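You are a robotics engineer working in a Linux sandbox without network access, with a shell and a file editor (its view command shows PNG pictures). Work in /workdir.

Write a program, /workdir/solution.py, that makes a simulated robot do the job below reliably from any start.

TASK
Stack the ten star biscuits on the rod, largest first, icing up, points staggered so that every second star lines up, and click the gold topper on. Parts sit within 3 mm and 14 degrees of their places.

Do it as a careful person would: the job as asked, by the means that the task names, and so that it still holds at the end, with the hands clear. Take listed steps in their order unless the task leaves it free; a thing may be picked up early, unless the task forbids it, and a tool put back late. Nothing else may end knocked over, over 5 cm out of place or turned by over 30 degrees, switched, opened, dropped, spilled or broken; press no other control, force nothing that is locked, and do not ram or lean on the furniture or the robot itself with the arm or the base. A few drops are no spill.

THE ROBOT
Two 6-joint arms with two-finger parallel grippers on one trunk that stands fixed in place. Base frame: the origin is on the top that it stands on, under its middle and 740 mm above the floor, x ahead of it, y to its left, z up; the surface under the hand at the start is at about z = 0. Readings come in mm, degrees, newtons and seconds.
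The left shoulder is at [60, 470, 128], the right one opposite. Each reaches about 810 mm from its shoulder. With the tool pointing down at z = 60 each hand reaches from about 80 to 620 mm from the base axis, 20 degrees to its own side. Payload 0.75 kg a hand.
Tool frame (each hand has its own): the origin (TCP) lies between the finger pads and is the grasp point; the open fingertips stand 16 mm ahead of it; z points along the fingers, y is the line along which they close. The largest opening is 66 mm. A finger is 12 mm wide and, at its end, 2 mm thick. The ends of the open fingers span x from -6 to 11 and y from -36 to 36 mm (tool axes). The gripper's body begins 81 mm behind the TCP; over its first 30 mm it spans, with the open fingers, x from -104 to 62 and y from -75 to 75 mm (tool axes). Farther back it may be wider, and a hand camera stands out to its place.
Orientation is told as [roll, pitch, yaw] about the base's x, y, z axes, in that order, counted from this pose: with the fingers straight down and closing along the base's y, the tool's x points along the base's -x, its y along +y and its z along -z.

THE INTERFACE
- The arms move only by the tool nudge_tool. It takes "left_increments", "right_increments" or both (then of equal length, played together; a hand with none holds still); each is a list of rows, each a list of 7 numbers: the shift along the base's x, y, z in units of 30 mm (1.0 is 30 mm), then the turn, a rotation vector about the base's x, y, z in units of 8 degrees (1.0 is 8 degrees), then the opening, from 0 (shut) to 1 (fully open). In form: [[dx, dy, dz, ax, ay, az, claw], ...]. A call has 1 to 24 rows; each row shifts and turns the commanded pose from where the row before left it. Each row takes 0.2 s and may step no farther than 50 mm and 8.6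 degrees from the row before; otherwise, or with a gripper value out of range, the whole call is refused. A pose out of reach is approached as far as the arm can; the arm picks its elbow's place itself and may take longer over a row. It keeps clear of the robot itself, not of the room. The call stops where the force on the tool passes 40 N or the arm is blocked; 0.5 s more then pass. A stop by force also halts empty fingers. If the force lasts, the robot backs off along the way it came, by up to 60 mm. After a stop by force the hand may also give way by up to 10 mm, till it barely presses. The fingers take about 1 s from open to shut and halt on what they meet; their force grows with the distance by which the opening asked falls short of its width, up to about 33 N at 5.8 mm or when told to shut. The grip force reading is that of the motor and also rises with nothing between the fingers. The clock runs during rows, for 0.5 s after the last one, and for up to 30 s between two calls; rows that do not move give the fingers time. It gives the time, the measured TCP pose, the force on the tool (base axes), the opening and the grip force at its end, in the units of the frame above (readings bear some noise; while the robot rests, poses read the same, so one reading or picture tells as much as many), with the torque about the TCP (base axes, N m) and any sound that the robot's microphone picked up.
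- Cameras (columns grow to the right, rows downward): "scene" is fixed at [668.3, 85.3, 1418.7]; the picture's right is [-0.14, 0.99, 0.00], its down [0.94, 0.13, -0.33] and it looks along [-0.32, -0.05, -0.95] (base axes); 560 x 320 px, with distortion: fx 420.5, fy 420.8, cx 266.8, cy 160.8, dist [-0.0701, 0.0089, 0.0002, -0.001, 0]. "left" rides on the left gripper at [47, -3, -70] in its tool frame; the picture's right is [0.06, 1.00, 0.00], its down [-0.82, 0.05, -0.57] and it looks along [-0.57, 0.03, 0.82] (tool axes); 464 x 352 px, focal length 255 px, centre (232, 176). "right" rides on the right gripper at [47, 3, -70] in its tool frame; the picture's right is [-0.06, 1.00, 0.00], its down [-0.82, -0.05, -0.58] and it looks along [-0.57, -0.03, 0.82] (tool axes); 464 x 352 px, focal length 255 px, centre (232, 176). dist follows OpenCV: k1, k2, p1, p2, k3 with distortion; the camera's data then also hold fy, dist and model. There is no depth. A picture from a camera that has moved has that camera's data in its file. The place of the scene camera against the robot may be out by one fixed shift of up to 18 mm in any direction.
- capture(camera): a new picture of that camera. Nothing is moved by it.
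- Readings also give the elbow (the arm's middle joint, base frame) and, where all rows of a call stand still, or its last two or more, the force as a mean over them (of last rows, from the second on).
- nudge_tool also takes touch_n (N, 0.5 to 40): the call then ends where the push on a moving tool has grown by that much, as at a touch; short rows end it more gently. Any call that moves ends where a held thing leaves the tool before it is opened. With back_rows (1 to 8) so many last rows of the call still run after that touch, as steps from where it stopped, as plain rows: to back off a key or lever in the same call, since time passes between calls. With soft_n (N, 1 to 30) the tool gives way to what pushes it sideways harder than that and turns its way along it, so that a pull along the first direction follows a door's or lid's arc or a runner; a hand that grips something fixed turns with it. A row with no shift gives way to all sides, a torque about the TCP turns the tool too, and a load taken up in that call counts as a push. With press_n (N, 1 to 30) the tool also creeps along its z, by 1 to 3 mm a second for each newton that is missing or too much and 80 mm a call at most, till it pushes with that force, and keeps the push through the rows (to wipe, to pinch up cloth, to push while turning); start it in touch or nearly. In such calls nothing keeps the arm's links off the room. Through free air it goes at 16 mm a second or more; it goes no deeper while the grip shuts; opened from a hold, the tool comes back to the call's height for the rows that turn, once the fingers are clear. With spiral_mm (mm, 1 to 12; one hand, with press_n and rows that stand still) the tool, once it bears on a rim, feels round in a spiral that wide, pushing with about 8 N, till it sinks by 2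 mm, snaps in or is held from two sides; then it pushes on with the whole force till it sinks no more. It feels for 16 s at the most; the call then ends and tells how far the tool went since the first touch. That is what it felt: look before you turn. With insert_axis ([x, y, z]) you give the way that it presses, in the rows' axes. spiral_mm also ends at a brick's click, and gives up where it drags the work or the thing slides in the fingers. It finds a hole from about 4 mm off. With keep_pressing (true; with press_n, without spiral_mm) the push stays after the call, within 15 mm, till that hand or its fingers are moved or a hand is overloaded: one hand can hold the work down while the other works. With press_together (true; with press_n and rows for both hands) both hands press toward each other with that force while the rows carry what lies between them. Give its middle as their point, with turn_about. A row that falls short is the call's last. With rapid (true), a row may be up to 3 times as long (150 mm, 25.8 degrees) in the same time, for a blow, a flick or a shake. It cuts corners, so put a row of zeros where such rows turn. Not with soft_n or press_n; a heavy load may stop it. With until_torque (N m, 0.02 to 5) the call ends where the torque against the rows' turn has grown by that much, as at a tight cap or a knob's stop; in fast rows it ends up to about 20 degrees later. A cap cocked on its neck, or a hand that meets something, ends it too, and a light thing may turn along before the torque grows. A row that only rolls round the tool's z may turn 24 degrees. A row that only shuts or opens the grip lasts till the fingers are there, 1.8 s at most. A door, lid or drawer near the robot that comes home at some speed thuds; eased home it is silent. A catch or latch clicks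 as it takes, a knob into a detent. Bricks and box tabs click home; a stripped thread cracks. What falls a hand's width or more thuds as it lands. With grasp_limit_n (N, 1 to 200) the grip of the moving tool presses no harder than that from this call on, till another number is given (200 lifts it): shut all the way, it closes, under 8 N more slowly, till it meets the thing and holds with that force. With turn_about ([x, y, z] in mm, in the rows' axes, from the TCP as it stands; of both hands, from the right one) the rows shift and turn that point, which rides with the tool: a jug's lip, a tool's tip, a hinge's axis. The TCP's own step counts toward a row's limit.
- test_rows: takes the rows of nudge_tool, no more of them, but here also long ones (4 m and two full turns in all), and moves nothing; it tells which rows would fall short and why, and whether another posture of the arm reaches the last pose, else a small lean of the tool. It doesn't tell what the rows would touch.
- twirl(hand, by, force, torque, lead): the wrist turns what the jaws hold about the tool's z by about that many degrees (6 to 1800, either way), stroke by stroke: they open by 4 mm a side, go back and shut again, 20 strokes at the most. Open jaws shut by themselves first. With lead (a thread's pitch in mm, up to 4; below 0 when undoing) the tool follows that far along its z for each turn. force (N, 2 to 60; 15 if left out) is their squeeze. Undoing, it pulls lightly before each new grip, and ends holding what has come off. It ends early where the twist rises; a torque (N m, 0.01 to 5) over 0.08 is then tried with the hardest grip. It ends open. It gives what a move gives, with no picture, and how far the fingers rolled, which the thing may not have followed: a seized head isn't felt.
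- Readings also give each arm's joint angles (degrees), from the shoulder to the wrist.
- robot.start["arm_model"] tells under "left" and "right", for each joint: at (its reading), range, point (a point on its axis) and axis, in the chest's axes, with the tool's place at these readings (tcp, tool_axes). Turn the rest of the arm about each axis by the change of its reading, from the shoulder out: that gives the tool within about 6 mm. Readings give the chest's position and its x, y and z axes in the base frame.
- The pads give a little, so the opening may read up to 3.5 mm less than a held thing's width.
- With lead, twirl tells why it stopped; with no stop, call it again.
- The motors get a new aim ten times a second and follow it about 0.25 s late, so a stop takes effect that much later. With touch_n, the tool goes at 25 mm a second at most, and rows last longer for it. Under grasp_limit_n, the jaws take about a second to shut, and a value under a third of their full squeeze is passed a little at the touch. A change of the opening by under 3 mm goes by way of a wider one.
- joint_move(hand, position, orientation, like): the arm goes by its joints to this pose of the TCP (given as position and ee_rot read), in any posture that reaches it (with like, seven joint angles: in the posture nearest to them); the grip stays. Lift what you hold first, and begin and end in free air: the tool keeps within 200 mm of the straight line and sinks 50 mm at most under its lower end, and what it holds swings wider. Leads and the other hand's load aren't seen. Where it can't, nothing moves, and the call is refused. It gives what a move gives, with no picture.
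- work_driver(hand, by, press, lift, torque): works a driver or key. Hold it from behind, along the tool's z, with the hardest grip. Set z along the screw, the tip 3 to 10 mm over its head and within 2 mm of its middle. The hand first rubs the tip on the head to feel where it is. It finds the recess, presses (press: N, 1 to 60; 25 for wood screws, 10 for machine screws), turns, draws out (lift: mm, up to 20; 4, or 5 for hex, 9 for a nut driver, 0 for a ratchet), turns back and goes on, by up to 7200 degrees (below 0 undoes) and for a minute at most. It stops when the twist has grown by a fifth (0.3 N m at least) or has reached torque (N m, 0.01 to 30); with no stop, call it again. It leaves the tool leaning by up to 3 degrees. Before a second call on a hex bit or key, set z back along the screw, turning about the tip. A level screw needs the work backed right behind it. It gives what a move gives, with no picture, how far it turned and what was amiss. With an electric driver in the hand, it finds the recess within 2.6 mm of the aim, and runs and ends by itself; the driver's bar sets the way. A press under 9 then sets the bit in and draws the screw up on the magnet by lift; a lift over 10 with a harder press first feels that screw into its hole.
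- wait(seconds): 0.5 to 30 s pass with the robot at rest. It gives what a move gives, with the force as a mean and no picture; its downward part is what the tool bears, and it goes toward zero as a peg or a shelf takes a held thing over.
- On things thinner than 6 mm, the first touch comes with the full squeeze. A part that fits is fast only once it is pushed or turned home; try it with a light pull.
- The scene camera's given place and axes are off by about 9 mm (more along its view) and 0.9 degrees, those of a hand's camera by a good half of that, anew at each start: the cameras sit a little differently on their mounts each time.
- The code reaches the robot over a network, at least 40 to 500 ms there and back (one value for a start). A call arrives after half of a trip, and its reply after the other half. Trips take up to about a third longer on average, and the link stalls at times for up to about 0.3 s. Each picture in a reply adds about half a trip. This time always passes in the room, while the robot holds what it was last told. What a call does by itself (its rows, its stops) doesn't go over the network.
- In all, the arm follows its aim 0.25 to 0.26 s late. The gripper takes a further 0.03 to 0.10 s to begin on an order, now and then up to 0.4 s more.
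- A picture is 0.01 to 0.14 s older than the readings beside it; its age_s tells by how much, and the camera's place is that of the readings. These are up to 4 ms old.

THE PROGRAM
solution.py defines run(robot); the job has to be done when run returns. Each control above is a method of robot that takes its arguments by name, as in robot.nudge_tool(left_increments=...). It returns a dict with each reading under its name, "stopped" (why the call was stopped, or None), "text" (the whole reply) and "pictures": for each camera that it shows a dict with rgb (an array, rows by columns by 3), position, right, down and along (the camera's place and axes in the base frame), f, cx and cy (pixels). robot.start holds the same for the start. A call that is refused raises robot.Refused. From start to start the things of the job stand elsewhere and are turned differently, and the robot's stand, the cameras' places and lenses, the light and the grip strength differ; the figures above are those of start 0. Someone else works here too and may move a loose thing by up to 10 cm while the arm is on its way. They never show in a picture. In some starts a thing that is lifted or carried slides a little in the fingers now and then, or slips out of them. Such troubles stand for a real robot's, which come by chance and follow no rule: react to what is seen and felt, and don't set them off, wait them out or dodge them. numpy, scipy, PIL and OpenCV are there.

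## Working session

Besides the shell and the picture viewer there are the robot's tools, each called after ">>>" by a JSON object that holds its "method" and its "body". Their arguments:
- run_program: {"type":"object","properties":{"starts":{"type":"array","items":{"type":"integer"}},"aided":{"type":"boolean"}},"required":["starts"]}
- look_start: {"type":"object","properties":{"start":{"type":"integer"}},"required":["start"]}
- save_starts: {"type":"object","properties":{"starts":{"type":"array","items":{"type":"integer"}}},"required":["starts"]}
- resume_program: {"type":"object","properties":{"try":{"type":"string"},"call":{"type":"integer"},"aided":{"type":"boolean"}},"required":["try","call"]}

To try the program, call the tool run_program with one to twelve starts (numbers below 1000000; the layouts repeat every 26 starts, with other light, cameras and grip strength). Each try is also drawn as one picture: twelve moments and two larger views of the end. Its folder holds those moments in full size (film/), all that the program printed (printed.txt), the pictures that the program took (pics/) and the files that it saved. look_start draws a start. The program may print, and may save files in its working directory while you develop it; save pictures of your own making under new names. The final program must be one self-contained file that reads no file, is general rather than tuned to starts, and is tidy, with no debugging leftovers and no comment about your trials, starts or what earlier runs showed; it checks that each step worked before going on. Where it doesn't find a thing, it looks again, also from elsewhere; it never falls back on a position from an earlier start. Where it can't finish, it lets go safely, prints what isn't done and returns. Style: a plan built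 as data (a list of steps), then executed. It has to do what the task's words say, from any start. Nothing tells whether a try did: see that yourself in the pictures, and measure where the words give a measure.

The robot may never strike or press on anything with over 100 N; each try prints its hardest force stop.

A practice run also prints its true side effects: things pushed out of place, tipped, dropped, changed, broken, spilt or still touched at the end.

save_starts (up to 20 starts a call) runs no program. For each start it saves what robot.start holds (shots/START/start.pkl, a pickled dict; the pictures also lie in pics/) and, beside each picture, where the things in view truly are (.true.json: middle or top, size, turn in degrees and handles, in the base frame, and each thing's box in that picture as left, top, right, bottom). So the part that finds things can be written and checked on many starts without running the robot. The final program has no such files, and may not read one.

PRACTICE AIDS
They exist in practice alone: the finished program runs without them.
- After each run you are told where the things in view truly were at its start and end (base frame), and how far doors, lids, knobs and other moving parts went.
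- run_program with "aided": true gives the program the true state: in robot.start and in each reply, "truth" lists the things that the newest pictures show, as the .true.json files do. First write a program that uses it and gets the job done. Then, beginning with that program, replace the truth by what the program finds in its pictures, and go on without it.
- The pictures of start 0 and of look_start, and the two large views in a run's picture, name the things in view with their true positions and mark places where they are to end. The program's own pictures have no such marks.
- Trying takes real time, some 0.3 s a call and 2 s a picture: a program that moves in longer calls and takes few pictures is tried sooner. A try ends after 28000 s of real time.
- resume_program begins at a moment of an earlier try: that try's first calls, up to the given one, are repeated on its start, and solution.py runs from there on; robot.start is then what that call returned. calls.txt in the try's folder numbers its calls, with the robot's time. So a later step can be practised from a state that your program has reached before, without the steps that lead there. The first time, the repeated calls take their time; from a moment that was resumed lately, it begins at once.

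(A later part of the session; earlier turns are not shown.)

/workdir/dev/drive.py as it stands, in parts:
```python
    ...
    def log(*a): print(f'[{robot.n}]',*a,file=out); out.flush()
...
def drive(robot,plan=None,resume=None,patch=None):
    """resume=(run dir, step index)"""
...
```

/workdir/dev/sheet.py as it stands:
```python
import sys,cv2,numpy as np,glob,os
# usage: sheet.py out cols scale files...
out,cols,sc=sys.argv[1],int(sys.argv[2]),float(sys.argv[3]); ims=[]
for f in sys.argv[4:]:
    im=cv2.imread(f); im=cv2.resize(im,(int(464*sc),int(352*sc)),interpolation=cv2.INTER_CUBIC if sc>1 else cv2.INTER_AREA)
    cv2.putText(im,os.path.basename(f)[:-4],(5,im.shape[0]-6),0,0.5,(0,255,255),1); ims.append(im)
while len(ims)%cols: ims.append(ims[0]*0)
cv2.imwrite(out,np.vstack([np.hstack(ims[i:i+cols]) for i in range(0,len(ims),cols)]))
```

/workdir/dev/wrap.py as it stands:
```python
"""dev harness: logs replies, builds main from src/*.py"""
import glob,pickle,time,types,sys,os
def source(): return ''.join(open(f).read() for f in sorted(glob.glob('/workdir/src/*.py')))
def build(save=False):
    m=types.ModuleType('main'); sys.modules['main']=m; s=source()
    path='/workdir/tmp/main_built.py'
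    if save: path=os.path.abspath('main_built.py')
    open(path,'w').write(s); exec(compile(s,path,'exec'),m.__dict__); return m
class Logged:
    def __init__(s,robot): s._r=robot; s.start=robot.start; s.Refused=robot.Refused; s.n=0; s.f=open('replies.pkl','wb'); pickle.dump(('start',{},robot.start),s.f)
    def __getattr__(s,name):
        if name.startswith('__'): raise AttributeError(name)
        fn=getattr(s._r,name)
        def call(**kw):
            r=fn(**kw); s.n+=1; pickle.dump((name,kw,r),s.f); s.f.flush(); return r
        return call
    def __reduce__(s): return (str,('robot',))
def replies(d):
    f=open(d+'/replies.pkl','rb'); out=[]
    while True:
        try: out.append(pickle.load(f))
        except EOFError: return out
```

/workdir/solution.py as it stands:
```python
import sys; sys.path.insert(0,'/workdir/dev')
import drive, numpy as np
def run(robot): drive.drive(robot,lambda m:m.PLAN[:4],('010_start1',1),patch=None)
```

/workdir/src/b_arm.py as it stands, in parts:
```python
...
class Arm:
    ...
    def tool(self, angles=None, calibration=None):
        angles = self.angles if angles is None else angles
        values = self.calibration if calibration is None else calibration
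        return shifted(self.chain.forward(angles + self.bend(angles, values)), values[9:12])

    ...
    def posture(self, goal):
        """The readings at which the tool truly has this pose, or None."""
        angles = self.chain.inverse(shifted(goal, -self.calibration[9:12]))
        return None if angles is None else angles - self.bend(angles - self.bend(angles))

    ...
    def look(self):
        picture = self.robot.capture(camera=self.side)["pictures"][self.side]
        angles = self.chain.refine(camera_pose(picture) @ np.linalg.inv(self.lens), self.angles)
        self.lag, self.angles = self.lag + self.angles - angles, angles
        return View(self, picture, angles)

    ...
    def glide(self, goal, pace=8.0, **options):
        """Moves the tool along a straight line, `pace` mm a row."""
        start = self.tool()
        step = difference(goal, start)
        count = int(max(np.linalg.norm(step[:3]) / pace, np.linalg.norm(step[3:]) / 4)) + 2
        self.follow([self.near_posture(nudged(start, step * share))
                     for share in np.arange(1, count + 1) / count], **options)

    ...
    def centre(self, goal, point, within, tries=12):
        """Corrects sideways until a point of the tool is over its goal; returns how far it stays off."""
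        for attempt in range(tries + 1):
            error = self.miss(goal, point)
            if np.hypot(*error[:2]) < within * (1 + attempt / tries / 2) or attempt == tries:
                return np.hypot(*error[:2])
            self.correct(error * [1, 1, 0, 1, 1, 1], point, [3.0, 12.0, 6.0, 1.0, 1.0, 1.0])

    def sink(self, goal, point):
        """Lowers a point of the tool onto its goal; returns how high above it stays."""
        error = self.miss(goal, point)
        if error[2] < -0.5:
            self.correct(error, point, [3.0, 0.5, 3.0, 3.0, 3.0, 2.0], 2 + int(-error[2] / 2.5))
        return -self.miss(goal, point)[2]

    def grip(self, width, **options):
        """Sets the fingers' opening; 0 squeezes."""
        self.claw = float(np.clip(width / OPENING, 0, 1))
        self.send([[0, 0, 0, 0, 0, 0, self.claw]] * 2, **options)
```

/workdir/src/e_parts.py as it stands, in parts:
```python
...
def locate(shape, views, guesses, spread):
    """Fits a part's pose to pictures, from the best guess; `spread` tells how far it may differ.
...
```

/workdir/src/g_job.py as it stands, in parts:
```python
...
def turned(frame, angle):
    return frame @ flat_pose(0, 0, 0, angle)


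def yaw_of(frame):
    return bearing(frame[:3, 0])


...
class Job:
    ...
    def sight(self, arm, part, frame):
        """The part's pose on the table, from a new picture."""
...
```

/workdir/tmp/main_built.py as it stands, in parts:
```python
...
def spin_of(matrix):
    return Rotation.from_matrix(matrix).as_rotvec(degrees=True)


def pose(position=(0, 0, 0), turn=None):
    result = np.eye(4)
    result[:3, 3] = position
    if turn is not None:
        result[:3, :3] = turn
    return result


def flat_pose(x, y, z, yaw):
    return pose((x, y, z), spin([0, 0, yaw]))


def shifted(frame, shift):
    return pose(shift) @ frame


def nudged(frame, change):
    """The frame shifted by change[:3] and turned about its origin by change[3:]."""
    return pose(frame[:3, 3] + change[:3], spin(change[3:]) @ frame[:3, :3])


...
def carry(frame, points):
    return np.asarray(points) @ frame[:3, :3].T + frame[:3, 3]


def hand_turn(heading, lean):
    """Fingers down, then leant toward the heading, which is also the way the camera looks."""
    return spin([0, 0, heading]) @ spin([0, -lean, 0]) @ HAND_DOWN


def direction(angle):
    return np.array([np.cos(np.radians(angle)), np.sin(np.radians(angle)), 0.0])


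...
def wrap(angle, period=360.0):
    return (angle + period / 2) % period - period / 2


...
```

View /workdir/tmp/a.png

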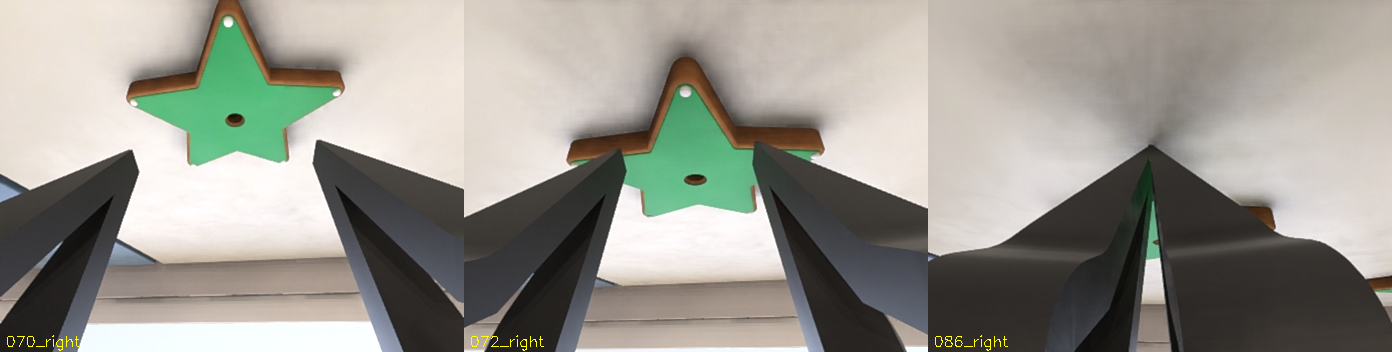

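```bash
cd /workdir; cat runs/011_start1/solution.py; grep -v '^ *\(File\|~\|\^\)' runs/011_start1/log.txt | cut -c1-170 | head -70; echo; cat runs/012_start1/solution.py;  grep -v '^ *\(File\|~\|\^\)' runs/012_start1/log.txt | grep -v glide| cut -c1-170 | head -70
```

```text
import sys; sys.path.insert(0,'/workdir/dev')
import drive, numpy as np
def probe(job,k):
    m=sys.modules['main']; part=job.stars[k]; arm,frame,grasp=job.choose(part); tips=(m.TIP_FRONT+m.TIP_BACK)/2
    arm.claw=1; job.room.go(arm,arm.posture(m.shifted(frame@grasp,[0,0,55]))); frame=job.sight(arm,part,frame)
    for i,dx in enumerate((0,-5,3)):
        g=m.pose([dx,0,0])@grasp
        arm.glide(m.shifted(frame@g,[0,0,17])); frame=job.sight(arm,part,frame)
        arm.settle(m.shifted(frame@g,[0,0,15]),tips,.5,3); arm.glide(m.shifted(frame@g,[0,0,2]),3)
        def rel(): T=np.linalg.inv(frame)@arm.tool(); return 'front',m.carry(T,m.TIP_FRONT),'back',m.carry(T,m.TIP_BACK),'F',arm.force
        m.log('at',*rel())
        if i==0:
            for j in range(8):
                arm.send([[0,0,-1/30,0,0,0,1]]); m.log('  down',*rel())
            arm.send([[0,0,8/30,0,0,0,1]]); arm.glide(m.shifted(frame@g,[0,0,17])); arm.glide(m.shifted(frame@g,[0,0,1]),3); m.log('at',*rel())
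        for f in (5,12,200):
            arm.grip(0,grasp_limit_n=f); m.log('   ',*rel())
            v=arm.look(); F,q=m.locate(part,[v],[frame],[3,3,3,5,5,5]); T=np.linalg.inv(F)@v.tool; m.log('   in star frame: front',m.carry(T,m.TIP_FRONT),'back',m.carry(T,m.TIP_BACK),'notch x %.2f chord %.2f'%(-m.NOTCH_RADIUS[k]*.309,part.span-3))
        arm.grip(66); frame=m.flat_pose(*F[:2,3],frame[2,3],m.yaw_of(F))
    arm.glide(m.shifted(frame@g,[0,0,55]))
def run(robot): drive.drive(robot,lambda m:[None,(probe,3),(probe,7)],('010_start1',1))
[52] === step 1  [3]
Traceback (most recent call last):
KeyError: <main.Star object at 0x7f421b3996d0>

import sys; sys.path.insert(0,'/workdir/dev')
import drive, numpy as np
def probe(job,k):
    m=sys.modules["main"]; part=job.stars[k]; job.room.stack[job.stars[0]]=m.flat_pose(*job.room.tip[:2],12,0); arm,frame,grasp=job.choose(part); tips=(m.TIP_FRONT+m.TIP_BACK)/2
    arm.claw=1; job.room.go(arm,arm.posture(m.shifted(frame@grasp,[0,0,55]))); frame=job.sight(arm,part,frame)
    for i,dx in enumerate((0,-5,3)):
        g=m.pose([dx,0,0])@grasp
        arm.glide(m.shifted(frame@g,[0,0,17])); frame=job.sight(arm,part,frame)
        arm.settle(m.shifted(frame@g,[0,0,15]),tips,.5,3); arm.glide(m.shifted(frame@g,[0,0,2]),3)
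        def rel(): T=np.linalg.inv(frame)@arm.tool(); return 'front',m.carry(T,m.TIP_FRONT),'back',m.carry(T,m.TIP_BACK),'F',arm.force
        m.log('at',*rel())
        if i==0:
            for j in range(8):
                arm.send([[0,0,-1/30,0,0,0,1]]); m.log('  down',*rel())
            arm.send([[0,0,8/30,0,0,0,1]]); arm.glide(m.shifted(frame@g,[0,0,17])); arm.glide(m.shifted(frame@g,[0,0,1]),3); m.log('at',*rel())
        for f in (5,12,200):
            arm.grip(0,grasp_limit_n=f); m.log('   ',*rel())
            v=arm.look(); F,q=m.locate(part,[v],[frame],[3,3,3,5,5,5]); T=np.linalg.inv(F)@v.tool; m.log('   in star frame: front',m.carry(T,m.TIP_FRONT),'back',m.carry(T,m.TIP_BACK),'notch x %.2f chord %.2f'%(-m.NOTCH_RADIUS[k]*.309,part.span-3))
        arm.grip(66); frame=m.flat_pose(*F[:2,3],frame[2,3],m.yaw_of(F))
    arm.glide(m.shifted(frame@g,[0,0,55]))
def run(robot): drive.drive(robot,lambda m:[None,(probe,3),(probe,7)],('010_start1',1))
[52] === step 1  [3]
[52] choose star 4 right [ 491.38 -119.86    0.      0.      0.     73.45] lean 24
[54]   locate star 4 [ 491.53 -120.75   -1.7     0.1     0.15   73.26] share 1.00 in hand [ 17.96  -3.68 -67.59  -0.92  -0.42  -0.09] w 65.9
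[56]   locate star 4 [ 492.04 -119.74   -1.1     0.12    0.09   73.4 ] share 1.00 in hand [ 13.51  -0.34 -38.14   0.18   0.01   0.08] w 65.9
[56]  settle True err [ 0.12  0.37  2.08 -0.06 -0.1  -0.08] q [ 33.  32.  83.  22.  47. -54.]
[57] at front [-5.86  0.12  6.19] back [-14.98   0.08   2.09] F [1.6 2.4 4.9]
[58]   down front [-6.34  0.48  5.11] back [-15.46   0.45   1.02] F [1.9 1.9 4.7]
[59]   down front [-6.41  0.53  4.62] back [-15.53   0.5    0.53] F [-1.1 -1.3  7.1]
[60]   down front [-6.42  0.44  4.64] back [-15.54   0.43   0.54] F [-1.9 -2.2 10.1]
[61]   down front [-6.26  0.4   4.47] back [-15.38   0.39   0.36] F [-2.9 -1.9  9.5]
[62]   down front [-6.21  0.3   4.44] back [-15.33   0.29   0.33] F [-3.  -2.1 11.3]
[63]   down front [-6.14 -0.08  4.55] back [-15.25  -0.1    0.43] F [-1.9 -3.3 10.9]
[64]   down front [-6.09 -0.08  4.49] back [-15.19  -0.1    0.36] F [ 1.4 -1.3 14.2]
[65]   down front [-6.07 -0.09  4.49] back [-15.17  -0.1    0.35] F [ 0.9 -1.2 15.8]
[68] at front [-5.54 -0.11 12.73] back [-14.64  -0.16   8.57] F [3.4 2.4 3.9]
[69]  grip 0.0 -> 52.8 4.5
[69]     front [-6.13 -0.26 11.12] back [-15.22  -0.25   6.97] F [1.8 1.5 4.1]
[70]   locate star 4 [ 492.39 -119.44   -1.35    0.22    0.14   73.44] share 1.00 in hand [ 14.59   0.02 -26.62   0.2    0.34   0.14] w 52.8
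[70]    in star frame: front [-6.47  0.03 11.4 ] back [-15.58   0.04   7.28] notch x -7.68 chord 47.31
[71]  grip 0.0 -> 52.3 10.3
[71]     front [-5.85 -0.43 11.14] back [-14.94  -0.42   6.98] F [0.5 0.8 3.7]
[72]   locate star 4 [ 492.62 -119.29   -1.27    0.18    0.08   73.45] share 1.00 in hand [ 14.51   0.03 -26.57   0.21   0.42   0.1 ] w 52.3
[72]    in star frame: front [-6.41  0.03 11.34] back [-15.52   0.03   7.2 ] notch x -7.68 chord 47.31
[73]  grip 0.0 -> 51.5 31.2
[73]     front [-5.97 -0.44 11.11] back [-15.07  -0.44   6.95] F [-0.1  1.2  2.9]
[74]   locate star 4 [ 492.62 -119.37   -1.29    0.15    0.03   73.44] share 1.00 in hand [ 14.57   0.01 -26.55   0.16   0.41   0.07] w 51.5
[74]    in star frame: front [-6.47  0.03 11.32] back [-15.57   0.03   7.18] notch x -7.68 chord 47.31
[75]  grip 66.0 -> 66.1 0.0
[77]   locate star 4 [ 492.38 -119.19   -1.47    0.1     0.12   73.45] share 1.00 in hand [ 18.93   0.58 -35.77   0.02  -0.36  -0.11] w 66.1
[83]  settle True err [-0.42 -0.26 -0.4   0.1   0.04 -0.18] q [ 33.  32.  84.  22.  46. -55.]
[84] at front [-9.55 -0.74 13.82] back [-18.66  -0.81   9.7 ] F [ 1.3 -0.3  4.1]
[85]  grip 0.0 -> 53.1 7.1
[85]     front [-9.68 -0.54 11.77] back [-18.8   -0.62   7.67] F [-2.1 -3.4  4.3]
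[86]   locate star 4 [ 492.81 -119.36   -1.14    0.23    0.04   73.98] share 1.00 in hand [ 17.78   0.14 -26.67   0.6    0.03   0.29] w 53.1
[86]    in star frame: front [-9.6   0.03 11.49] back [-18.73   0.03   7.41] notch x -7.68 chord 47.31
[87]  grip 0.0 -> 53.1 9.1
[87]     front [-9.67 -0.64 11.76] back [-18.79  -0.71   7.67] F [-3.4 -3.2  3.9]
[88]   locate star 4 [ 492.77 -119.37   -1.08    0.27    0.09   74.09] share 1.00 in hand [ 17.76   0.27 -26.59   0.71  -0.06   0.41] w 53.1
[88]    in star frame: front [-9.56 -0.06 11.41] back [-18.7   -0.05   7.36] notch x -7.68 chord 47.31
[89]  grip 0.0 -> 52.6 30.9
[89]     front [-9.28  0.09 11.73] back [-18.4    0.04   7.61] F [-4.5 -3.   3.2]
[90]   locate star 4 [ 492.28 -118.77   -1.18    0.31    0.23   73.84] share 1.00 in hand [ 17.78   0.14 -26.67   0.61   0.06   0.17] w 52.6
[90]    in star frame: front [-9.6   0.01 11.48] back [-18.74  -0.01   7.4 ] notch x -7.68 chord 47.31
[91]  grip 66.0 -> 65.8 0.0
[93]   locate star 4 [ 492.61 -118.42   -1.48    0.3    -0.01   73.95] share 1.00 in hand [ 11.23   0.54 -39.4    0.26  -0.24   0.06] w 65.8
[102]  settle True err [ 0.15 -0.17 -0.38 -0.   -0.04  0.08] q [ 33.  34.  82.  22.  47. -55.]
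[103] at front [-2.65  1.81  8.2 ] back [-11.79   1.79   4.14] F [-0.7 -0.6  3.8]
[104]  grip 0.0 -> 52.9 5.2
[104]     front [-3.13  1.64  7.36] back [-12.28   1.6    3.32] F [-3.2 -2.7  4.9]
[105]   locate star 4 [ 491.76 -115.27   -1.26    0.19   -0.01   74.14] share 1.00 in hand [ 14.13   0.04 -22.31   0.15  -0.36   0.04] w 52.9
[105]    in star frame: front [-5.9  -0.02  7.16] back [-15.06  -0.02   3.15] notch x -7.68 chord 47.31
[106]  grip 0.0 -> 52.5 9.5
[106]     front [-3.03  1.56  7.3 ] back [-12.18   1.53   3.26] F [-3.7 -2.8  5.7]
[107]   locate star 4 [ 491.88 -115.19   -1.27    0.17    0.02   74.12] share 1.00 in hand [ 14.14   0.03 -22.26   0.17  -0.34   0.01] w 52.5
[107]    in star frame: front [-5.91 -0.    7.11] back [-15.07  -0.01   3.1 ] notch x -7.68 chord 47.31
[108]  grip 0.0 -> 52.0 32.0
[108]     front [-2.93  1.53  7.22] back [-12.08   1.5    3.19] F [-4.  -2.6  5.6]
[109]   locate star 4 [ 491.93 -114.97   -1.4     0.21    0.12   74.19] share 1.00 in hand [ 14.27   0.08 -22.31   0.27  -0.36   0.13] w 52.0
[109]    in star frame: front [-6.05 -0.03  7.16] back [-15.21  -0.03   3.15] notch x -7.68 chord 47.31
[110]  grip 66.0 -> 65.8 0.0
[111] === step 2  [7]
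[111] choose star 8 right [ 170.91 -181.79    0.      0.      0.     85.3 ] lean 24
[113]   locate star 8 [ 172.21 -181.15   -1.52    0.07    0.12   85.45] share 1.00 in hand [  7.42   3.77 -96.49   1.3    1.27   0.16] w 65.8
[115]   locate star 8 [ 171.86 -180.48   -0.86    0.28    0.09   85.54] share 0.97 in hand [ 14.05   1.5  -38.03   0.33  -0.21   0.25] w 65.8
[117]  settle True err [ 0.14 -0.07  1.94 -0.47 -0.27  0.13] q [ 63.  -8. 144.  24.  23. -44.]
[118] at front [-3.42  0.85  7.98] back [-12.53   0.86   3.86] F [0.5 1.2 6. ]
[119]   down front [-3.47  0.82  7.38] back [-12.58   0.81   3.26] F [-0.2  0.9  6.4]
[120]   down front [-3.26  0.35  6.74] back [-12.37   0.38   2.61] F [ 0.7 -0.5  5.8]
[121]   down front [-2.91  0.31  5.79] back [-12.02   0.34   1.66] F [-0.5 -1.8 10.3]
[122]   down front [-2.47  0.08  5.72] back [-11.56   0.15   1.56] F [-0.7 -6.3 14.1]
```

```bash
cd /workdir; cat > solution.py <<'E'
import sys; sys.path.insert(0,'/workdir/dev')
import drive, numpy as np
def probe(job,k,side,cases):
    m=sys.modules["main"]; part=job.stars[k]; arm=job.arms[side]; r=m.NOTCH_RADIUS[k]; frame=job.room.loose[part]
    for mode,lean,zb,dx,forces in cases:
        turn=m.hand_turn(0,lean); low=min((turn@m.TIP_BACK)[2],(turn@m.TIP_FRONT)[2])
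        head,nx=(0,-r*.309) if mode=='n' else (36,-r*.809)
        g=m.flat_pose(0,0,0,head)@m.pose((nx+dx-(turn@m.TIP_FRONT)[0],0,zb-low),turn)
        ways=job.ways(arm,part,[m.turned(frame,a) for a in range(0,360,72)],g,(0,25,55))
        if not ways: m.log('no way',lean); continue
        frame=ways[0][1]; tips=(m.TIP_FRONT+m.TIP_BACK)/2
        arm.claw=1; job.room.go(arm,arm.posture(m.shifted(frame@g,[0,0,45])))
        F,q=m.locate(part,[arm.look()],[m.nudged(frame,[a,b,0,0,0,0]) for a in range(-30,31,6) for b in range(-30,31,6)],[6,6,1,.4,.4,10]); frame=m.flat_pose(*F[:3,3],m.yaw_of(F))
        arm.glide(m.shifted(frame@g,[0,0,20])); frame=job.sight(arm,part,frame)
        arm.sink(m.shifted(frame@g,[0,0,13]),tips); arm.centre(frame@g,tips,.7); arm.sink(m.shifted(frame@g,[0,0,4]),tips); arm.sink(frame@g,tips)
        for f in forces:
            arm.grip(0,grasp_limit_n=f)
            v=arm.look(); F,q=m.locate(part,[v],[m.nudged(frame,[*(frame[:2,:2]@m.direction(head)[:2]*a),0,0,0,0]) for a in range(-6,30,3)],[3,3,3,5,5,5]); T=np.linalg.inv(m.turned(F,head))@v.tool
            m.log('RES',mode,lean,zb,dx,f,'front',m.carry(T,m.TIP_FRONT)-[nx,0,0],'back',m.carry(T,m.TIP_BACK)-[nx,0,0],'w-chord %.2f'%(arm.width-2*r*(.951 if mode=='n' else .588)),'q %.2f'%q)
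        arm.grip(66); frame=m.flat_pose(*F[:2,3],frame[2,3],m.yaw_of(F)); job.room.loose[part]=frame
        arm.glide(m.shifted(arm.tool(),[0,0,45]))
C=[('n',l,z,dx,(7,)) for l,z,dx in ((0,2,5),(0,8,5),(-10,8,5),(10,2,5),(24,2,5),(24,9,7),(40,2,5),(40,8,7),(52,2,5),(52,8,7),(24,2,-4),(24,2,-8))]+[('a',20,2,-2,(3,7,14)),('a',20,2,-9,(3,7,14))]
def run(robot): drive.drive(robot,lambda m:[None,(probe,3,1,C)],('010_start1',1))
E
```

```text
(no output)
```

>>> {"method": "resume_program", "body": {"try": "010_start1", "call": 52}}

```text
start 1: the program ran to its end; ended at 413 s after 192 calls; force stops 0; side effects: none; picture: runs/016_start1/film.png
truly, at the start (base frame, mm): biscuit tree stand middle [263.0, 5.0, 77.0], turned 15.0 degrees; iced star biscuit middle [304.0, -345.0, 6.0], turned 157.0 degrees; iced star biscuit middle [212.0, 190.0, 6.0], turned -32.0 degrees; iced star biscuit middle [488.0, 380.0, 6.0], turned 16.0 degrees; iced star biscuit middle [490.0, -117.0, 6.0], turned 128.0 degrees; iced star biscuit middle [289.0, 383.0, 6.0], turned -109.0 degrees; iced star biscuit middle [101.0, -31.0, 6.0], turned 10.0 degrees; iced star biscuit middle [447.0, 87.0, 6.0], turned 127.0 degrees; iced star biscuit middle [170.0, -178.0, 6.0], turned 68.0 degrees; iced star biscuit middle [430.0, 272.0, 6.0], turned -100.0 degrees; iced star biscuit middle [344.0, 244.0, 6.0], turned 4.0 degrees; star topper middle [-30.0, 93.0, 23.0], turned -89.0 degrees
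truly, at the end (base frame, mm): biscuit tree stand middle [263.0, 5.0, 77.0], turned 15.0 degrees; iced star biscuit middle [304.0, -345.0, 6.0], turned 157.0 degrees; iced star biscuit middle [212.0, 190.0, 6.0], turned -32.0 degrees; iced star biscuit middle [488.0, 380.0, 6.0], turned 16.0 degrees; iced star biscuit middle [556.0, -91.0, 6.0], turned 129.0 degrees; iced star biscuit middle [289.0, 383.0, 6.0], turned -109.0 degrees; iced star biscuit middle [101.0, -31.0, 6.0], turned 10.0 degrees; iced star biscuit middle [447.0, 87.0, 6.0], turned 127.0 degrees; iced star biscuit middle [170.0, -178.0, 6.0], turned 68.0 degrees; iced star biscuit middle [430.0, 272.0, 6.0], turned -100.0 degrees; iced star biscuit middle [344.0, 244.0, 6.0], turned 4.0 degrees; star topper middle [-30.0, 93.0, 23.0], turned -89.0 degrees
```

```bash
cd /workdir; grep -E 'RES|no way|TROUBLE|Error' runs/016_start1/log.txt | cut -c1-170
```

```text
[62] RES n 0 2 5 7 front [ 2.84 -0.08  2.33] back [-7.15 -0.07  2.54] w-chord 12.60 q 1.00
[75] RES n 0 8 5 7 front [0.31 0.05 3.18] back [-9.69  0.11  3.45] w-chord 6.80 q 1.00
[87] RES n -10 8 5 7 front [-1.02  0.04  6.14] back [-10.87   0.09   7.85] w-chord 5.40 q 1.00
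[101] RES n 10 2 5 7 front [ 8.2   1.2  12.64] back [-1.64  1.12 10.89] w-chord 10.40 q 1.00
[116] RES n 24 2 5 7 front [ 1.55 -0.08  5.55] back [-7.57 -0.14  1.46] w-chord 5.20 q 1.00
[129] RES n 24 9 7 7 front [ 2.34  0.54 12.21] back [-6.86  0.19  8.3 ] w-chord 4.70 q 1.00
[140] RES n 40 2 5 7 front [ 2.98 -0.15  7.22] back [-4.84 -0.23  0.99] w-chord 5.70 q 1.00
[154] RES n 40 8 7 7 front [ 5.02 -0.08 14.64] back [-2.76 -0.12  8.36] w-chord 3.40 q 0.95
[168] RES n 52 2 5 7 front [-1.86  0.52 10.92] back [-8.28  0.43  3.25] w-chord 5.40 q 0.77
[179] RES n 52 8 7 7 front [ 1.74  0.08 16.7 ] back [-4.65 -0.01  9.  ] w-chord 3.40 q 0.85
[191] RES n 24 2 -4 7 front [-3.74  0.46  6.71] back [-12.9    0.11   2.72] w-chord 7.40 q 1.00
[204] RES n 24 2 -8 7 front [-9.75 -0.31  4.57] back [-18.94  -0.15   0.64] w-chord 10.10 q 1.00
[216] RES a 20 2 -2 3 front [-27.98  -1.83   4.21] back [-37.44  -1.84   0.98] w-chord -29.05 q 0.17
[218] RES a 20 2 -2 7 front [-25.72   2.82  10.61] back [-35.52   2.93   8.58] w-chord -29.05 q 0.11
[220] RES a 20 2 -2 14 front [-25.64  -1.05   1.85] back [-35.05  -0.87  -1.53] w-chord -29.05 q 0.11
[238] RES a 20 2 -9 3 front [-27.49  -0.94   2.86] back [-36.92  -0.81  -0.46] w-chord -29.15 q 0.11
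[240] RES a 20 2 -9 7 front [-27.39  -0.5    2.77] back [-36.82  -0.32  -0.57] w-chord -29.15 q 0.11
[242] RES a 20 2 -9 14 front [-27.18   0.05   2.71] back [-36.6    0.32  -0.63] w-chord -29.15 q 0.11
```

```bash
cd /workdir
cat > solution.py <<'E'
import sys; sys.path.insert(0,'/workdir/dev')
import drive, numpy as np
def probe(job,k,side,cases):
    m=sys.modules["main"]; part=job.stars[k]; arm=job.arms[side]; r=m.NOTCH_RADIUS[k]; frame=job.room.loose[part]; nx=-r*.309; B=m.TIP_BACK; part.opening=66
    for lean,path in cases:
        turn=m.hand_turn(0,lean)
        def g(x,z): return m.pose(np.array([nx+x,0,z])-turn@B,turn)
        ways=job.ways(arm,part,[m.turned(frame,a) for a in range(0,360,72)],g(*path[-1]),(0,25,55))
        if not ways: m.log('no way',lean); continue
        frame=ways[0][1]; x0=path[0][0]
        def rel(tag,F=None):
            T=np.linalg.inv(frame if F is None else F)@arm.tool(); m.log('RES',tag,'back',m.carry(T,B)-[nx,0,0],'rot',m.spin_of(T[:3,:3]@turn.T),'w',arm.width,'F',arm.force)
        def see(tag):
            v=arm.look(); F,q=m.locate(part,[v],[frame if arm.part is None else v.tool@arm.held],[3,3,3,5,5,5] if arm.part else [3,3,1,.4,.4,5]); rel(tag+' seen %.2f'%q,F); return F
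        arm.claw=1; job.room.go(arm,arm.posture(frame@g(x0,50))); frame=job.sight(arm,part,frame)
        arm.glide(frame@g(x0,22)); frame=job.sight(arm,part,frame)
        arm.sink(frame@g(x0,14),B); frame=job.sight(arm,part,frame); arm.centre(frame@g(x0,14),B,.5); m.log('RES ---- lean',lean); rel('hover')
        ok=True
        for x,z in path:
            if arm.sink(frame@g(x,z),B)>3: ok=False
            rel('to %g,%g'%(x,z))
            if not ok: break
        frame=see('in')
        if ok:
            arm.grip(0,grasp_limit_n=200); arm.part,arm.held=part,np.linalg.inv(arm.tool())@frame; F=see('gripped'); T=arm.tool()
            arm.glide(m.shifted(T,[0,0,30])); arm.robot.wait(seconds=5); see('lifted'); arm.glide(m.shifted(T,[0,0,1]),4); arm.grip(66); arm.part=None
        arm.glide(m.shifted(arm.tool(),[0,0,45])); frame=m.flat_pose(*frame[:3,3],m.yaw_of(frame))
C=[(40,[(-2,9),(-5,5.5),(-5.5,2)]),(40,[(-3,8.5)]),(32,[(-3,9.5),(-6,6),(-6.5,2)]),(32,[(-4,8.5)]),(24,[(-5,9.5),(-7,6),(-7.5,2)]),(24,[(-7,8),(-7.5,2)]),(46,[(-2,8.5),(-4,5)])]
def run(robot): drive.drive(robot,lambda m:[None,(probe,0,1,C)],('010_start1',1))
E
```

```text
(no output)
```

>>> {"method": "resume_program", "body": {"try": "010_start1", "call": 52}}

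```text
start 1: the program ran to its end; ended at 156 s after 41 calls; force stops 0; side effects: none; picture: runs/017_start1/film.png
truly, at the start (base frame, mm): biscuit tree stand middle [263.0, 5.0, 77.0], turned 15.0 degrees; iced star biscuit middle [304.0, -345.0, 6.0], turned 157.0 degrees; iced star biscuit middle [212.0, 190.0, 6.0], turned -32.0 degrees; iced star biscuit middle [488.0, 380.0, 6.0], turned 16.0 degrees; iced star biscuit middle [490.0, -117.0, 6.0], turned 128.0 degrees; iced star biscuit middle [289.0, 383.0, 6.0], turned -109.0 degrees; iced star biscuit middle [101.0, -31.0, 6.0], turned 10.0 degrees; iced star biscuit middle [447.0, 87.0, 6.0], turned 127.0 degrees; iced star biscuit middle [170.0, -178.0, 6.0], turned 68.0 degrees; iced star biscuit middle [430.0, 272.0, 6.0], turned -100.0 degrees; iced star biscuit middle [344.0, 244.0, 6.0], turned 4.0 degrees; star topper middle [-30.0, 93.0, 23.0], turned -89.0 degrees
truly, at the end (base frame, mm): biscuit tree stand middle [263.0, 5.0, 77.0], turned 15.0 degrees; iced star biscuit middle [297.0, -340.0, 6.0], turned 156.0 degrees; iced star biscuit middle [212.0, 190.0, 6.0], turned -32.0 degrees; iced star biscuit middle [488.0, 380.0, 6.0], turned 16.0 degrees; iced star biscuit middle [490.0, -117.0, 6.0], turned 128.0 degrees; iced star biscuit middle [289.0, 383.0, 6.0], turned -109.0 degrees; iced star biscuit middle [101.0, -31.0, 6.0], turned 10.0 degrees; iced star biscuit middle [447.0, 87.0, 6.0], turned 127.0 degrees; iced star biscuit middle [170.0, -178.0, 6.0], turned 68.0 degrees; iced star biscuit middle [430.0, 272.0, 6.0], turned -100.0 degrees; iced star biscuit middle [344.0, 244.0, 6.0], turned 4.0 degrees; star topper middle [-30.0, 93.0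, 23.0], turned -89.0 degrees
failed at <function probe at 0x7f4e2383a840> [0, 1, [(40, [(-2, 9), (-5, 5.5), (-5.5, 2)]), (40, [(-3, 8.5)]), (32, [(-3, 9.5), (-6, 6), (-6.5, 2)]), (32, [(-4, 8.5)]), (24, [(-5, 9.5), (-7, 6), (-7.5, 2)]), (24, [(-7, 8), (-7.5, 2)]), (46, [(-2, 8.5), (-4, 5)])]] Trouble('the right arm was stopped: stopped in row 4 (right hand): the held thing left the tool; the commanded pose is now the measured one')
```

```bash
cd /workdir; grep -E 'RES|no way|TROUBLE|Error' runs/017_start1/log.txt | cut -c1-170
```

```text
[65] RES ---- lean 40
[65] RES hover back [-2.25  0.42 12.48] rot [-0.84 -0.25 -0.68] w 65.9 F [-2.2 -6.6  2.8]
[66] RES to -2,9 back [-2.39  1.12  8.61] rot [-1.38 -0.24 -0.12] w 65.9 F [-3.2 -1.7  5.3]
[67] RES to -5,5.5 back [-5.53  1.29  6.14] rot [-1.61 -0.19  0.21] w 65.9 F [-1.9 -5.5  6.5]
[68] RES to -5.5,2 back [-5.65  1.15  3.97] rot [-2.04 -0.41  0.54] w 66.0 F [-6.1 -7.8 16.1]
[69] RES in seen 1.00 back [-4.15  0.1   4.34] rot [-2.48 -0.3   0.77] w 66.0 F [-6.1 -7.8 16.1]
[71] RES gripped seen 0.97 back [-4.14 -0.03  4.27] rot [-2.56 -0.3   0.7 ] w 65.6 F [-5.2 -9.  14.3]
[74] RES lifted seen 0.97 back [-4.11 -0.03  4.4 ] rot [-2.83 -0.35  0.62] w 65.5 F [-0.5 -0.6 -9.7]
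[88] RES ---- lean 40
[88] RES hover back [-3.03 -0.46 12.67] rot [-0.66 -0.24 -1.  ] w 65.8 F [-1.4 -3.4  1.5]
[89] RES to -3,8.5 back [-3.42  1.11  8.71] rot [-1.34 -0.27 -0.59] w 65.8 F [-5.7 -6.6  3.8]
[90] RES in seen 1.00 back [-3.26  0.4   8.61] rot [-1.74 -0.12  0.16] w 65.8 F [-5.7 -6.6  3.8]
[92] RES gripped seen 1.00 back [-3.24  0.17  8.54] rot [-1.58 -0.16  0.46] w 63.8 F [-5.7 -9.1  7. ]
[93] TROUBLE the right arm was stopped: stopped in row 4 (right hand): the held thing left the tool; the commanded pose is now the measured one
```

```bash
cd /workdir; sed -n '/lifted/,/lean 40/p' runs/017_start1/log.txt | cut -c1-150; python - <<'E'
import sys; sys.path.insert(0,'/workdir/dev')
import wrap
r=wrap.replies('/workdir/runs/017_start1')
for i,(n,kw,x) in enumerate(r):
    if 18<=i<=27 and n!='capture': print(i+52,n,x['right_gripper_width'],x['right_grip_force'],x['right_position'],x['right_wrist_force'],[l for l in x['text'].split('\n') if 'sound' in l or 'stop' in l])
E
python dev/sheet.py tmp/a.png 4 0.8 $(ls runs/017_start1/pics/*.png | head -8)
```

```text
[74] RES lifted seen 0.97 back [-4.11 -0.03  4.4 ] rot [-2.83 -0.35  0.62] w 65.5 F [-0.5 -0.6 -9.7]
[75]  glide z=24.3 err [-0.91  0.17  0.26  0.08  0.04 -0.09] F [0.3 1.5 5.8]
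[76]  grip 66.0 -> 65.8 0.0
[77]  glide z=69.4 err [-0.1   2.08  0.22  0.32  0.2   0.35] F [  0.2   0.3 -10.6]
[79]   locate star 1 [ 300.78 -336.85    0.24    0.22   -0.2   -41.89] share 1.00 in hand [ -7.54  -0.29 -71.08   0.26  16.09  -0.25] w 65.8
[80]  glide z=41.0 err [ 0.25 -1.05  0.48  0.18 -0.37 -0.01] F [0.6 1.8 5.9]
[81]   locate star 1 [ 300.41 -335.91    0.48    0.27   -0.3   -41.79] share 1.00 in hand [  4.26   1.17 -43.22   0.31  16.37   0.08] w 65.8
[82]  sink z=33.2 err [-1.04 -0.5  -0.47 -1.04 -0.13  0.44] F [-4.4 -7.7  2.6]
[83]   locate star 1 [ 300.17 -335.71    0.5     0.16   -0.31  -41.83] share 1.00 in hand [  8.42   0.88 -35.58   1.47  16.01  -0.42] w 65.8
[88]  centre 0.46 err [-0.06 -0.52 -1.3  -0.66 -0.24 -1.  ] q [ 61.   6. 137. -46.  59. 134.]
[88] RES ---- lean 40
    arm.glide(m.shifted(T,[0,0,30])); arm.robot.wait(seconds=5); see('lifted'); arm.glide(m.shifted(T,[0,0,1]),4); arm.grip(66); arm.part=None
    ~~~~~~~~~^^^^^^^^^^^^^^^^^^^^^^^
  File "/workdir/dev/drive.py", line 13, in g
    r=f(*a,**k)
  File "/workdir/runs/017_start1/main_built.py", line 314, in glide
    self.follow([self.near_posture(nudged(start, step * share))
    ~~~~~~~~~~~^^^^^^^^^^^^^^^^^^^^^^^^^^^^^^^^^^^^^^^^^^^^^^^^
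                 for share in np.arange(1, count + 1) / count], **options)
                 ^^^^^^^^^^^^^^^^^^^^^^^^^^^^^^^^^^^^^^^^^^^^^^^^^^^^^^^^^
  File "/workdir/runs/017_start1/main_built.py", line 286, in follow
    raise Trouble(f"the {self.side} arm was stopped: {stopped}")
main.Trouble: the right arm was stopped: stopped in row 4 (right hand): the held thing left the tool; the commanded pose is now the measured one
70 nudge_tool 65.6 31.7 [287.8, -323.3, 19.4] [-5.2, -9.0, 14.3] []
72 nudge_tool 65.5 31.4 [287.0, -321.6, 46.7] [-0.5, -0.6, -9.7] []
73 wait 65.5 31.0 [288.0, -320.4, 48.3] [1.7, 2.4, -8.6] []
75 nudge_tool 65.5 30.5 [287.3, -322.4, 20.7] [0.3, 1.5, 5.8] []
76 nudge_tool 65.8 0.0 [286.9, -322.6, 20.6] [-1.2, -1.9, -0.5] []
77 nudge_tool 65.8 0.1 [288.8, -320.2, 66.1] [0.2, 0.3, -10.6] []
78 nudge_tool 65.8 0.0 [289.9, -323.4, 67.4] [5.4, 11.4, -4.4] []
```

View /workdir/tmp/a.png

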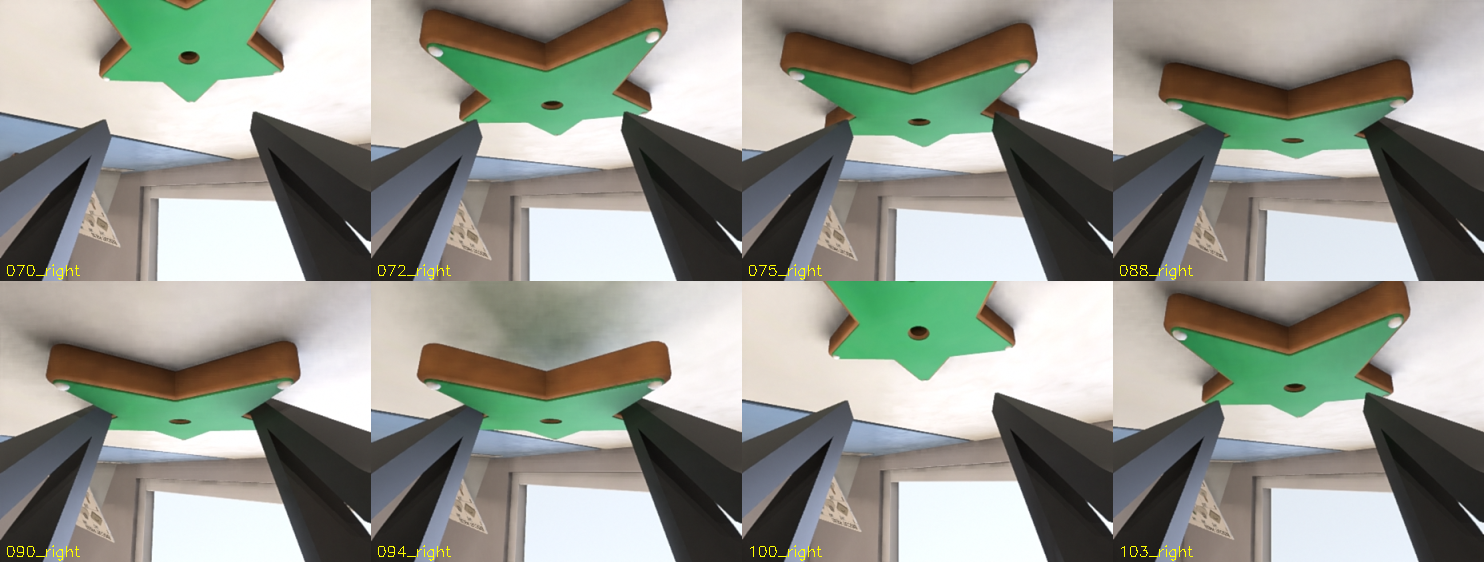

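```bash
cd /workdir; cat > solution.py <<'E'
import sys; sys.path.insert(0,'/workdir/dev')
import drive, numpy as np
def probe(job,k,side,cases):
    m=sys.modules["main"]; part=job.stars[k]; arm=job.arms[side]; r=m.NOTCH_RADIUS[k]; frame=job.room.loose[part]; nx=-r*.309; B=m.TIP_BACK; part.opening=66
    for path in cases:
        def g(x,z,lean): turn=m.hand_turn(0,lean); return m.pose(np.array([nx+x,0,z])-turn@B,turn)
        ways=job.ways(arm,part,[m.turned(frame,a) for a in range(0,360,72)],g(*path[0]),(0,25,55))
        if not ways: m.log('no way',path); continue
        frame=ways[0][1]; x0,_,lean=path[0]
        def rel(tag,F=None):
            T=np.linalg.inv(frame if F is None else F)@arm.tool(); m.log('RES',tag,'back',m.carry(T,B)-[nx,0,0],'rot',m.spin_of(T[:3,:3]@m.HAND_DOWN.T).round(1),'w',arm.width,'F',arm.force)
        def see(tag):
            v=arm.look(); F,q=m.locate(part,[v],[frame] if arm.part is None else [v.tool@arm.held,frame],[3,3,3,5,5,5] if arm.part else [3,3,1,.4,.4,5]); rel(tag+' seen %.2f'%q,F); return F
        arm.claw=1; job.room.go(arm,arm.posture(frame@g(x0,50,lean))); frame=job.sight(arm,part,frame)
        arm.glide(frame@g(x0,22,lean)); frame=job.sight(arm,part,frame)
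        arm.sink(frame@g(x0,15,lean),B); frame=job.sight(arm,part,frame); arm.centre(frame@g(x0,14,lean),B,.5); m.log('RES ---- ',path); rel('hover')
        ok=True
        for i,(x,z,l) in enumerate(path):
            if i and l!=path[i-1][2]: arm.glide(frame@g(x,z,l),1.5)
            elif arm.sink(frame@g(x,z,l),B)>3: ok=False
            rel('to %g,%g'%(x,z))
            if not ok: break
            if i<len(path)-1: F=see('   '); frame=m.flat_pose(*F[:3,3],m.yaw_of(F))
        frame=see('in')
        try:
          if ok:
            arm.grip(0,grasp_limit_n=200); arm.part,arm.held=part,np.linalg.inv(arm.tool())@frame; F=see('gripped'); T=arm.tool()
            arm.glide(m.shifted(T,[0,0,20])); see('lifted'); arm.glide(m.shifted(T,[0,0,1]),4); arm.grip(66); frame=see('opened')
            arm.glide(m.shifted(arm.tool(),[0,0,6]),1); F=see('rose 6'); m.log('RES star z',F[2,3]); arm.glide(m.shifted(arm.tool(),[0,0,8]),1); frame=see('rose 14'); m.log('RES star z',frame[2,3])
        except m.Trouble: pass
        arm.part=None; arm.grip(66); arm.glide(m.shifted(arm.tool(),[0,0,35])); frame=m.flat_pose(*frame[:2,3],0,m.yaw_of(frame))
C=[[(-3,9.5,32),(-6,6,32),(-6.5,3,32)],[(-5,9.5,24),(-7,6,24),(-7.5,3,24)],[(-3,8.5,40),(-6,6,26),(-7.5,3,24)],[(-4,9,28),(-7.5,4,28)],[(-6,9,24),(-8,3,24)]]
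def run(robot): drive.drive(robot,lambda m:[None,(probe,0,1,C)],('010_start1',1))
E
```

```text
(no output)
```

>>> {"method": "resume_program", "body": {"try": "010_start1", "call": 52}}

```text
start 1: the program ran to its end; ended at 242 s after 101 calls; force stops 0; side effects: none; picture: runs/018_start1/film.png
truly, at the start (base frame, mm): biscuit tree stand middle [263.0, 5.0, 77.0], turned 15.0 degrees; iced star biscuit middle [304.0, -345.0, 6.0], turned 157.0 degrees; iced star biscuit middle [212.0, 190.0, 6.0], turned -32.0 degrees; iced star biscuit middle [488.0, 380.0, 6.0], turned 16.0 degrees; iced star biscuit middle [490.0, -117.0, 6.0], turned 128.0 degrees; iced star biscuit middle [289.0, 383.0, 6.0], turned -109.0 degrees; iced star biscuit middle [101.0, -31.0, 6.0], turned 10.0 degrees; iced star biscuit middle [447.0, 87.0, 6.0], turned 127.0 degrees; iced star biscuit middle [170.0, -178.0, 6.0], turned 68.0 degrees; iced star biscuit middle [430.0, 272.0, 6.0], turned -100.0 degrees; iced star biscuit middle [344.0, 244.0, 6.0], turned 4.0 degrees; star topper middle [-30.0, 93.0, 23.0], turned -89.0 degrees
truly, at the end (base frame, mm): biscuit tree stand middle [263.0, 5.0, 77.0], turned 15.0 degrees; iced star biscuit middle [301.0, -342.0, 6.0], turned 152.0 degrees; iced star biscuit middle [212.0, 190.0, 6.0], turned -32.0 degrees; iced star biscuit middle [488.0, 380.0, 6.0], turned 16.0 degrees; iced star biscuit middle [490.0, -117.0, 6.0], turned 128.0 degrees; iced star biscuit middle [289.0, 383.0, 6.0], turned -109.0 degrees; iced star biscuit middle [101.0, -31.0, 6.0], turned 10.0 degrees; iced star biscuit middle [447.0, 87.0, 6.0], turned 127.0 degrees; iced star biscuit middle [170.0, -178.0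, 6.0], turned 68.0 degrees; iced star biscuit middle [430.0, 272.0, 6.0], turned -100.0 degrees; iced star biscuit middle [344.0, 244.0, 6.0], turned 4.0 degrees; star topper middle [-30.0, 93.0, 23.0], turned -89.0 degrees
```

```bash
cd /workdir; grep -E 'RES|no way|TROUBLE|Error' runs/018_start1/log.txt | cut -c1-130
```

```text
[61] RES ----  [(-3, 9.5, 32), (-6, 6, 32), (-6.5, 3, 32)]
[61] RES hover back [-2.93 -0.3  13.14] rot [ -1.1 -31.7  -0.5] w 65.9 F [-2.4 -3.9  2.3]
[62] RES to -3,9.5 back [-3.31  1.14  9.22] rot [ -1.6 -31.7   0.1] w 65.9 F [-5.5 -8.9  2.4]
[63] RES     seen 1.00 back [-3.56  0.63  9.18] rot [ -1.9 -31.6   0.5] w 65.9 F [-5.5 -8.9  2.4]
[64] RES to -6,6 back [-5.04  0.72  6.38] rot [ -1.8 -31.8   0.6] w 65.9 F [-3.8 -5.1  8.5]
[65] RES     seen 1.00 back [-4.93  0.2   6.04] rot [ -1.9 -31.7   1.8] w 65.9 F [-3.8 -5.1  8.5]
[66] RES to -6.5,3 back [-5.13  0.26  5.2 ] rot [ -1.6 -31.8   1.6] w 65.9 F [-2.5 -7.3 15.9]
[67] RES in seen 1.00 back [-5.29  0.13  5.42] rot [ -2.  -31.7   1.7] w 65.9 F [-2.5 -7.3 15.9]
[69] RES gripped seen 1.00 back [-5.33  0.16  5.36] rot [ -2.1 -31.8   1.6] w 65.2 F [-3.9 -9.  14.3]
[71] RES lifted seen 1.00 back [-5.07  0.29  6.09] rot [ -3.2 -31.6   2.6] w 64.7 F [ 1.   0.1 -9.8]
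[74] RES opened seen 1.00 back [-5.    0.28  6.49] rot [ -2.5 -31.4   2.6] w 65.7 F [-1.1 -0.8 -0.2]
[76] RES rose 6 seen 1.00 back [-4.98  0.46 11.66] rot [ -2.4 -31.5   2.3] w 65.7 F [  1.9   1.5 -10.1]
[76] RES star z 0.7391104160361286
[78] RES rose 14 seen 1.00 back [-5.4   0.85 19.48] rot [ -2.5 -31.5   2.3] w 65.7 F [ 0.7 -1.5 -9.7]
[78] RES star z 0.5299322376571312
[87] RES ----  [(-5, 9.5, 24), (-7, 6, 24), (-7.5, 3, 24)]
[87] RES hover back [-4.91 -0.12 16.08] rot [ -0.1 -22.5   0.9] w 65.7 F [-6.1 -3.1  0.4]
[88] RES to -5,9.5 back [-3.91  0.79 10.36] rot [  0.  -21.9   0.3] w 65.7 F [-6.8 -5.   2.6]
[89] RES     seen 1.00 back [-4.04  0.47 10.71] rot [ -0.  -21.5   0.2] w 65.7 F [-6.8 -5.   2.6]
[90] RES to -7,6 back [-3.84  0.67  9.26] rot [  0.3 -22.    0.5] w 65.7 F [-4.8 -1.5 17.5]
[91] RES in seen 1.00 back [-3.45  0.26  9.39] rot [  0.2 -21.7   0.5] w 65.7 F [-4.8 -1.5 17.5]
[103] RES ----  [(-3, 8.5, 40), (-6, 6, 26), (-7.5, 3, 24)]
[103] RES hover back [-2.75  0.28 16.25] rot [ -1.3 -40.3  -0.3] w 65.7 F [-0.6 -1.9  1.3]
[104] RES to -3,8.5 back [-2.21  0.72  9.41] rot [ -2.2 -40.5  -0.3] w 65.7 F [-6.3 -8.   5.1]
[105] RES     seen 1.00 back [-2.24  0.47  8.89] rot [ -2.5 -40.4   0.1] w 65.7 F [-6.3 -8.   5.1]
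[106] RES to -6,6 back [-6.58  1.39  7.43] rot [  0.5 -26.1  -0.1] w 65.7 F [ 5.4  8.9 -0.5]
[107] RES     seen 1.00 back [-6.47  0.14  7.66] rot [  0.5 -25.8   0.9] w 65.7 F [ 5.4  8.9 -0.5]
[108] RES to -7.5,3 back [-6.56  0.24  6.47] rot [ -0.1 -24.4   0.6] w 65.7 F [-13.1 -11.9  19.7]
[109] RES in seen 1.00 back [-6.69  0.17  6.84] rot [ -0.5 -24.2   0.7] w 65.7 F [-13.1 -11.9  19.7]
[111] RES gripped seen 1.00 back [-6.81  0.05  6.81] rot [ -0.5 -24.1   0.7] w 64.8 F [-9.5 -2.3 25.9]
[113] RES lifted seen 1.00 back [-6.84  0.09  7.07] rot [ -1.  -24.    0.8] w 65.0 F [  0.7   0.4 -10.7]
[116] RES opened seen 1.00 back [-6.82  0.1   7.13] rot [ -1.  -24.2   0.8] w 65.9 F [-3.  -2.6 -0.4]
[118] RES rose 6 seen 1.00 back [-6.43  0.06  7.55] rot [ -1.3 -26.5   1.1] w 65.9 F [  0.6  -0.5 -10.3]
[118] RES star z 3.232937056047274
[120] RES rose 14 seen 1.00 back [-6.83  1.13 19.37] rot [ -0.7 -23.9   1.1] w 65.9 F [ 0.5 -0.8 -9.2]
[120] RES star z 0.7021397811090565
[132] RES ----  [(-4, 9, 28), (-7.5, 4, 28)]
[132] RES hover back [-3.87  0.34 14.44] rot [  0.  -26.4   0.2] w 65.9 F [-4.2 -2.7 -0.9]
[133] RES to -4,9 back [-2.64 -1.13 10.15] rot [ -0.  -25.8  -0.3] w 65.9 F [-8.3 -1.9  2.3]
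[134] RES     seen 1.00 back [-2.67 -1.17 10.27] rot [ -0.1 -25.4  -0.4] w 65.9 F [-8.3 -1.9  2.3]
[135] RES to -7.5,4 back [-2.93 -0.48  9.06] rot [  0.1 -26.   -0.3] w 65.9 F [-7.4 -5.5 21.1]
[136] RES in seen 1.00 back [-2.83 -0.61  9.19] rot [  0.  -25.7  -0.4] w 65.9 F [-7.4 -5.5 21.1]
[147] RES ----  [(-6, 9, 24), (-8, 3, 24)]
[147] RES hover back [-5.63 -0.18 15.59] rot [ -0.4 -22.3  -0.5] w 65.9 F [-4.  -3.4  2.1]
[148] RES to -6,9 back [-3.71  0.72 10.64] rot [ -0.5 -21.4  -0.6] w 65.9 F [-6.4 -4.8  2.9]
[149] RES     seen 1.00 back [-3.32  0.81 10.43] rot [ -0.6 -21.1  -0.6] w 65.9 F [-6.4 -4.8  2.9]
[150] RES to -8,3 back [-3.62  1.31  8.93] rot [ -0.3 -21.4  -0.4] w 65.8 F [-6.3 -2.6 25.9]
[151] RES in seen 1.00 back [-3.47  0.78  9.43] rot [ -0.4 -21.   -0.3] w 65.8 F [-6.3 -2.6 25.9]
```

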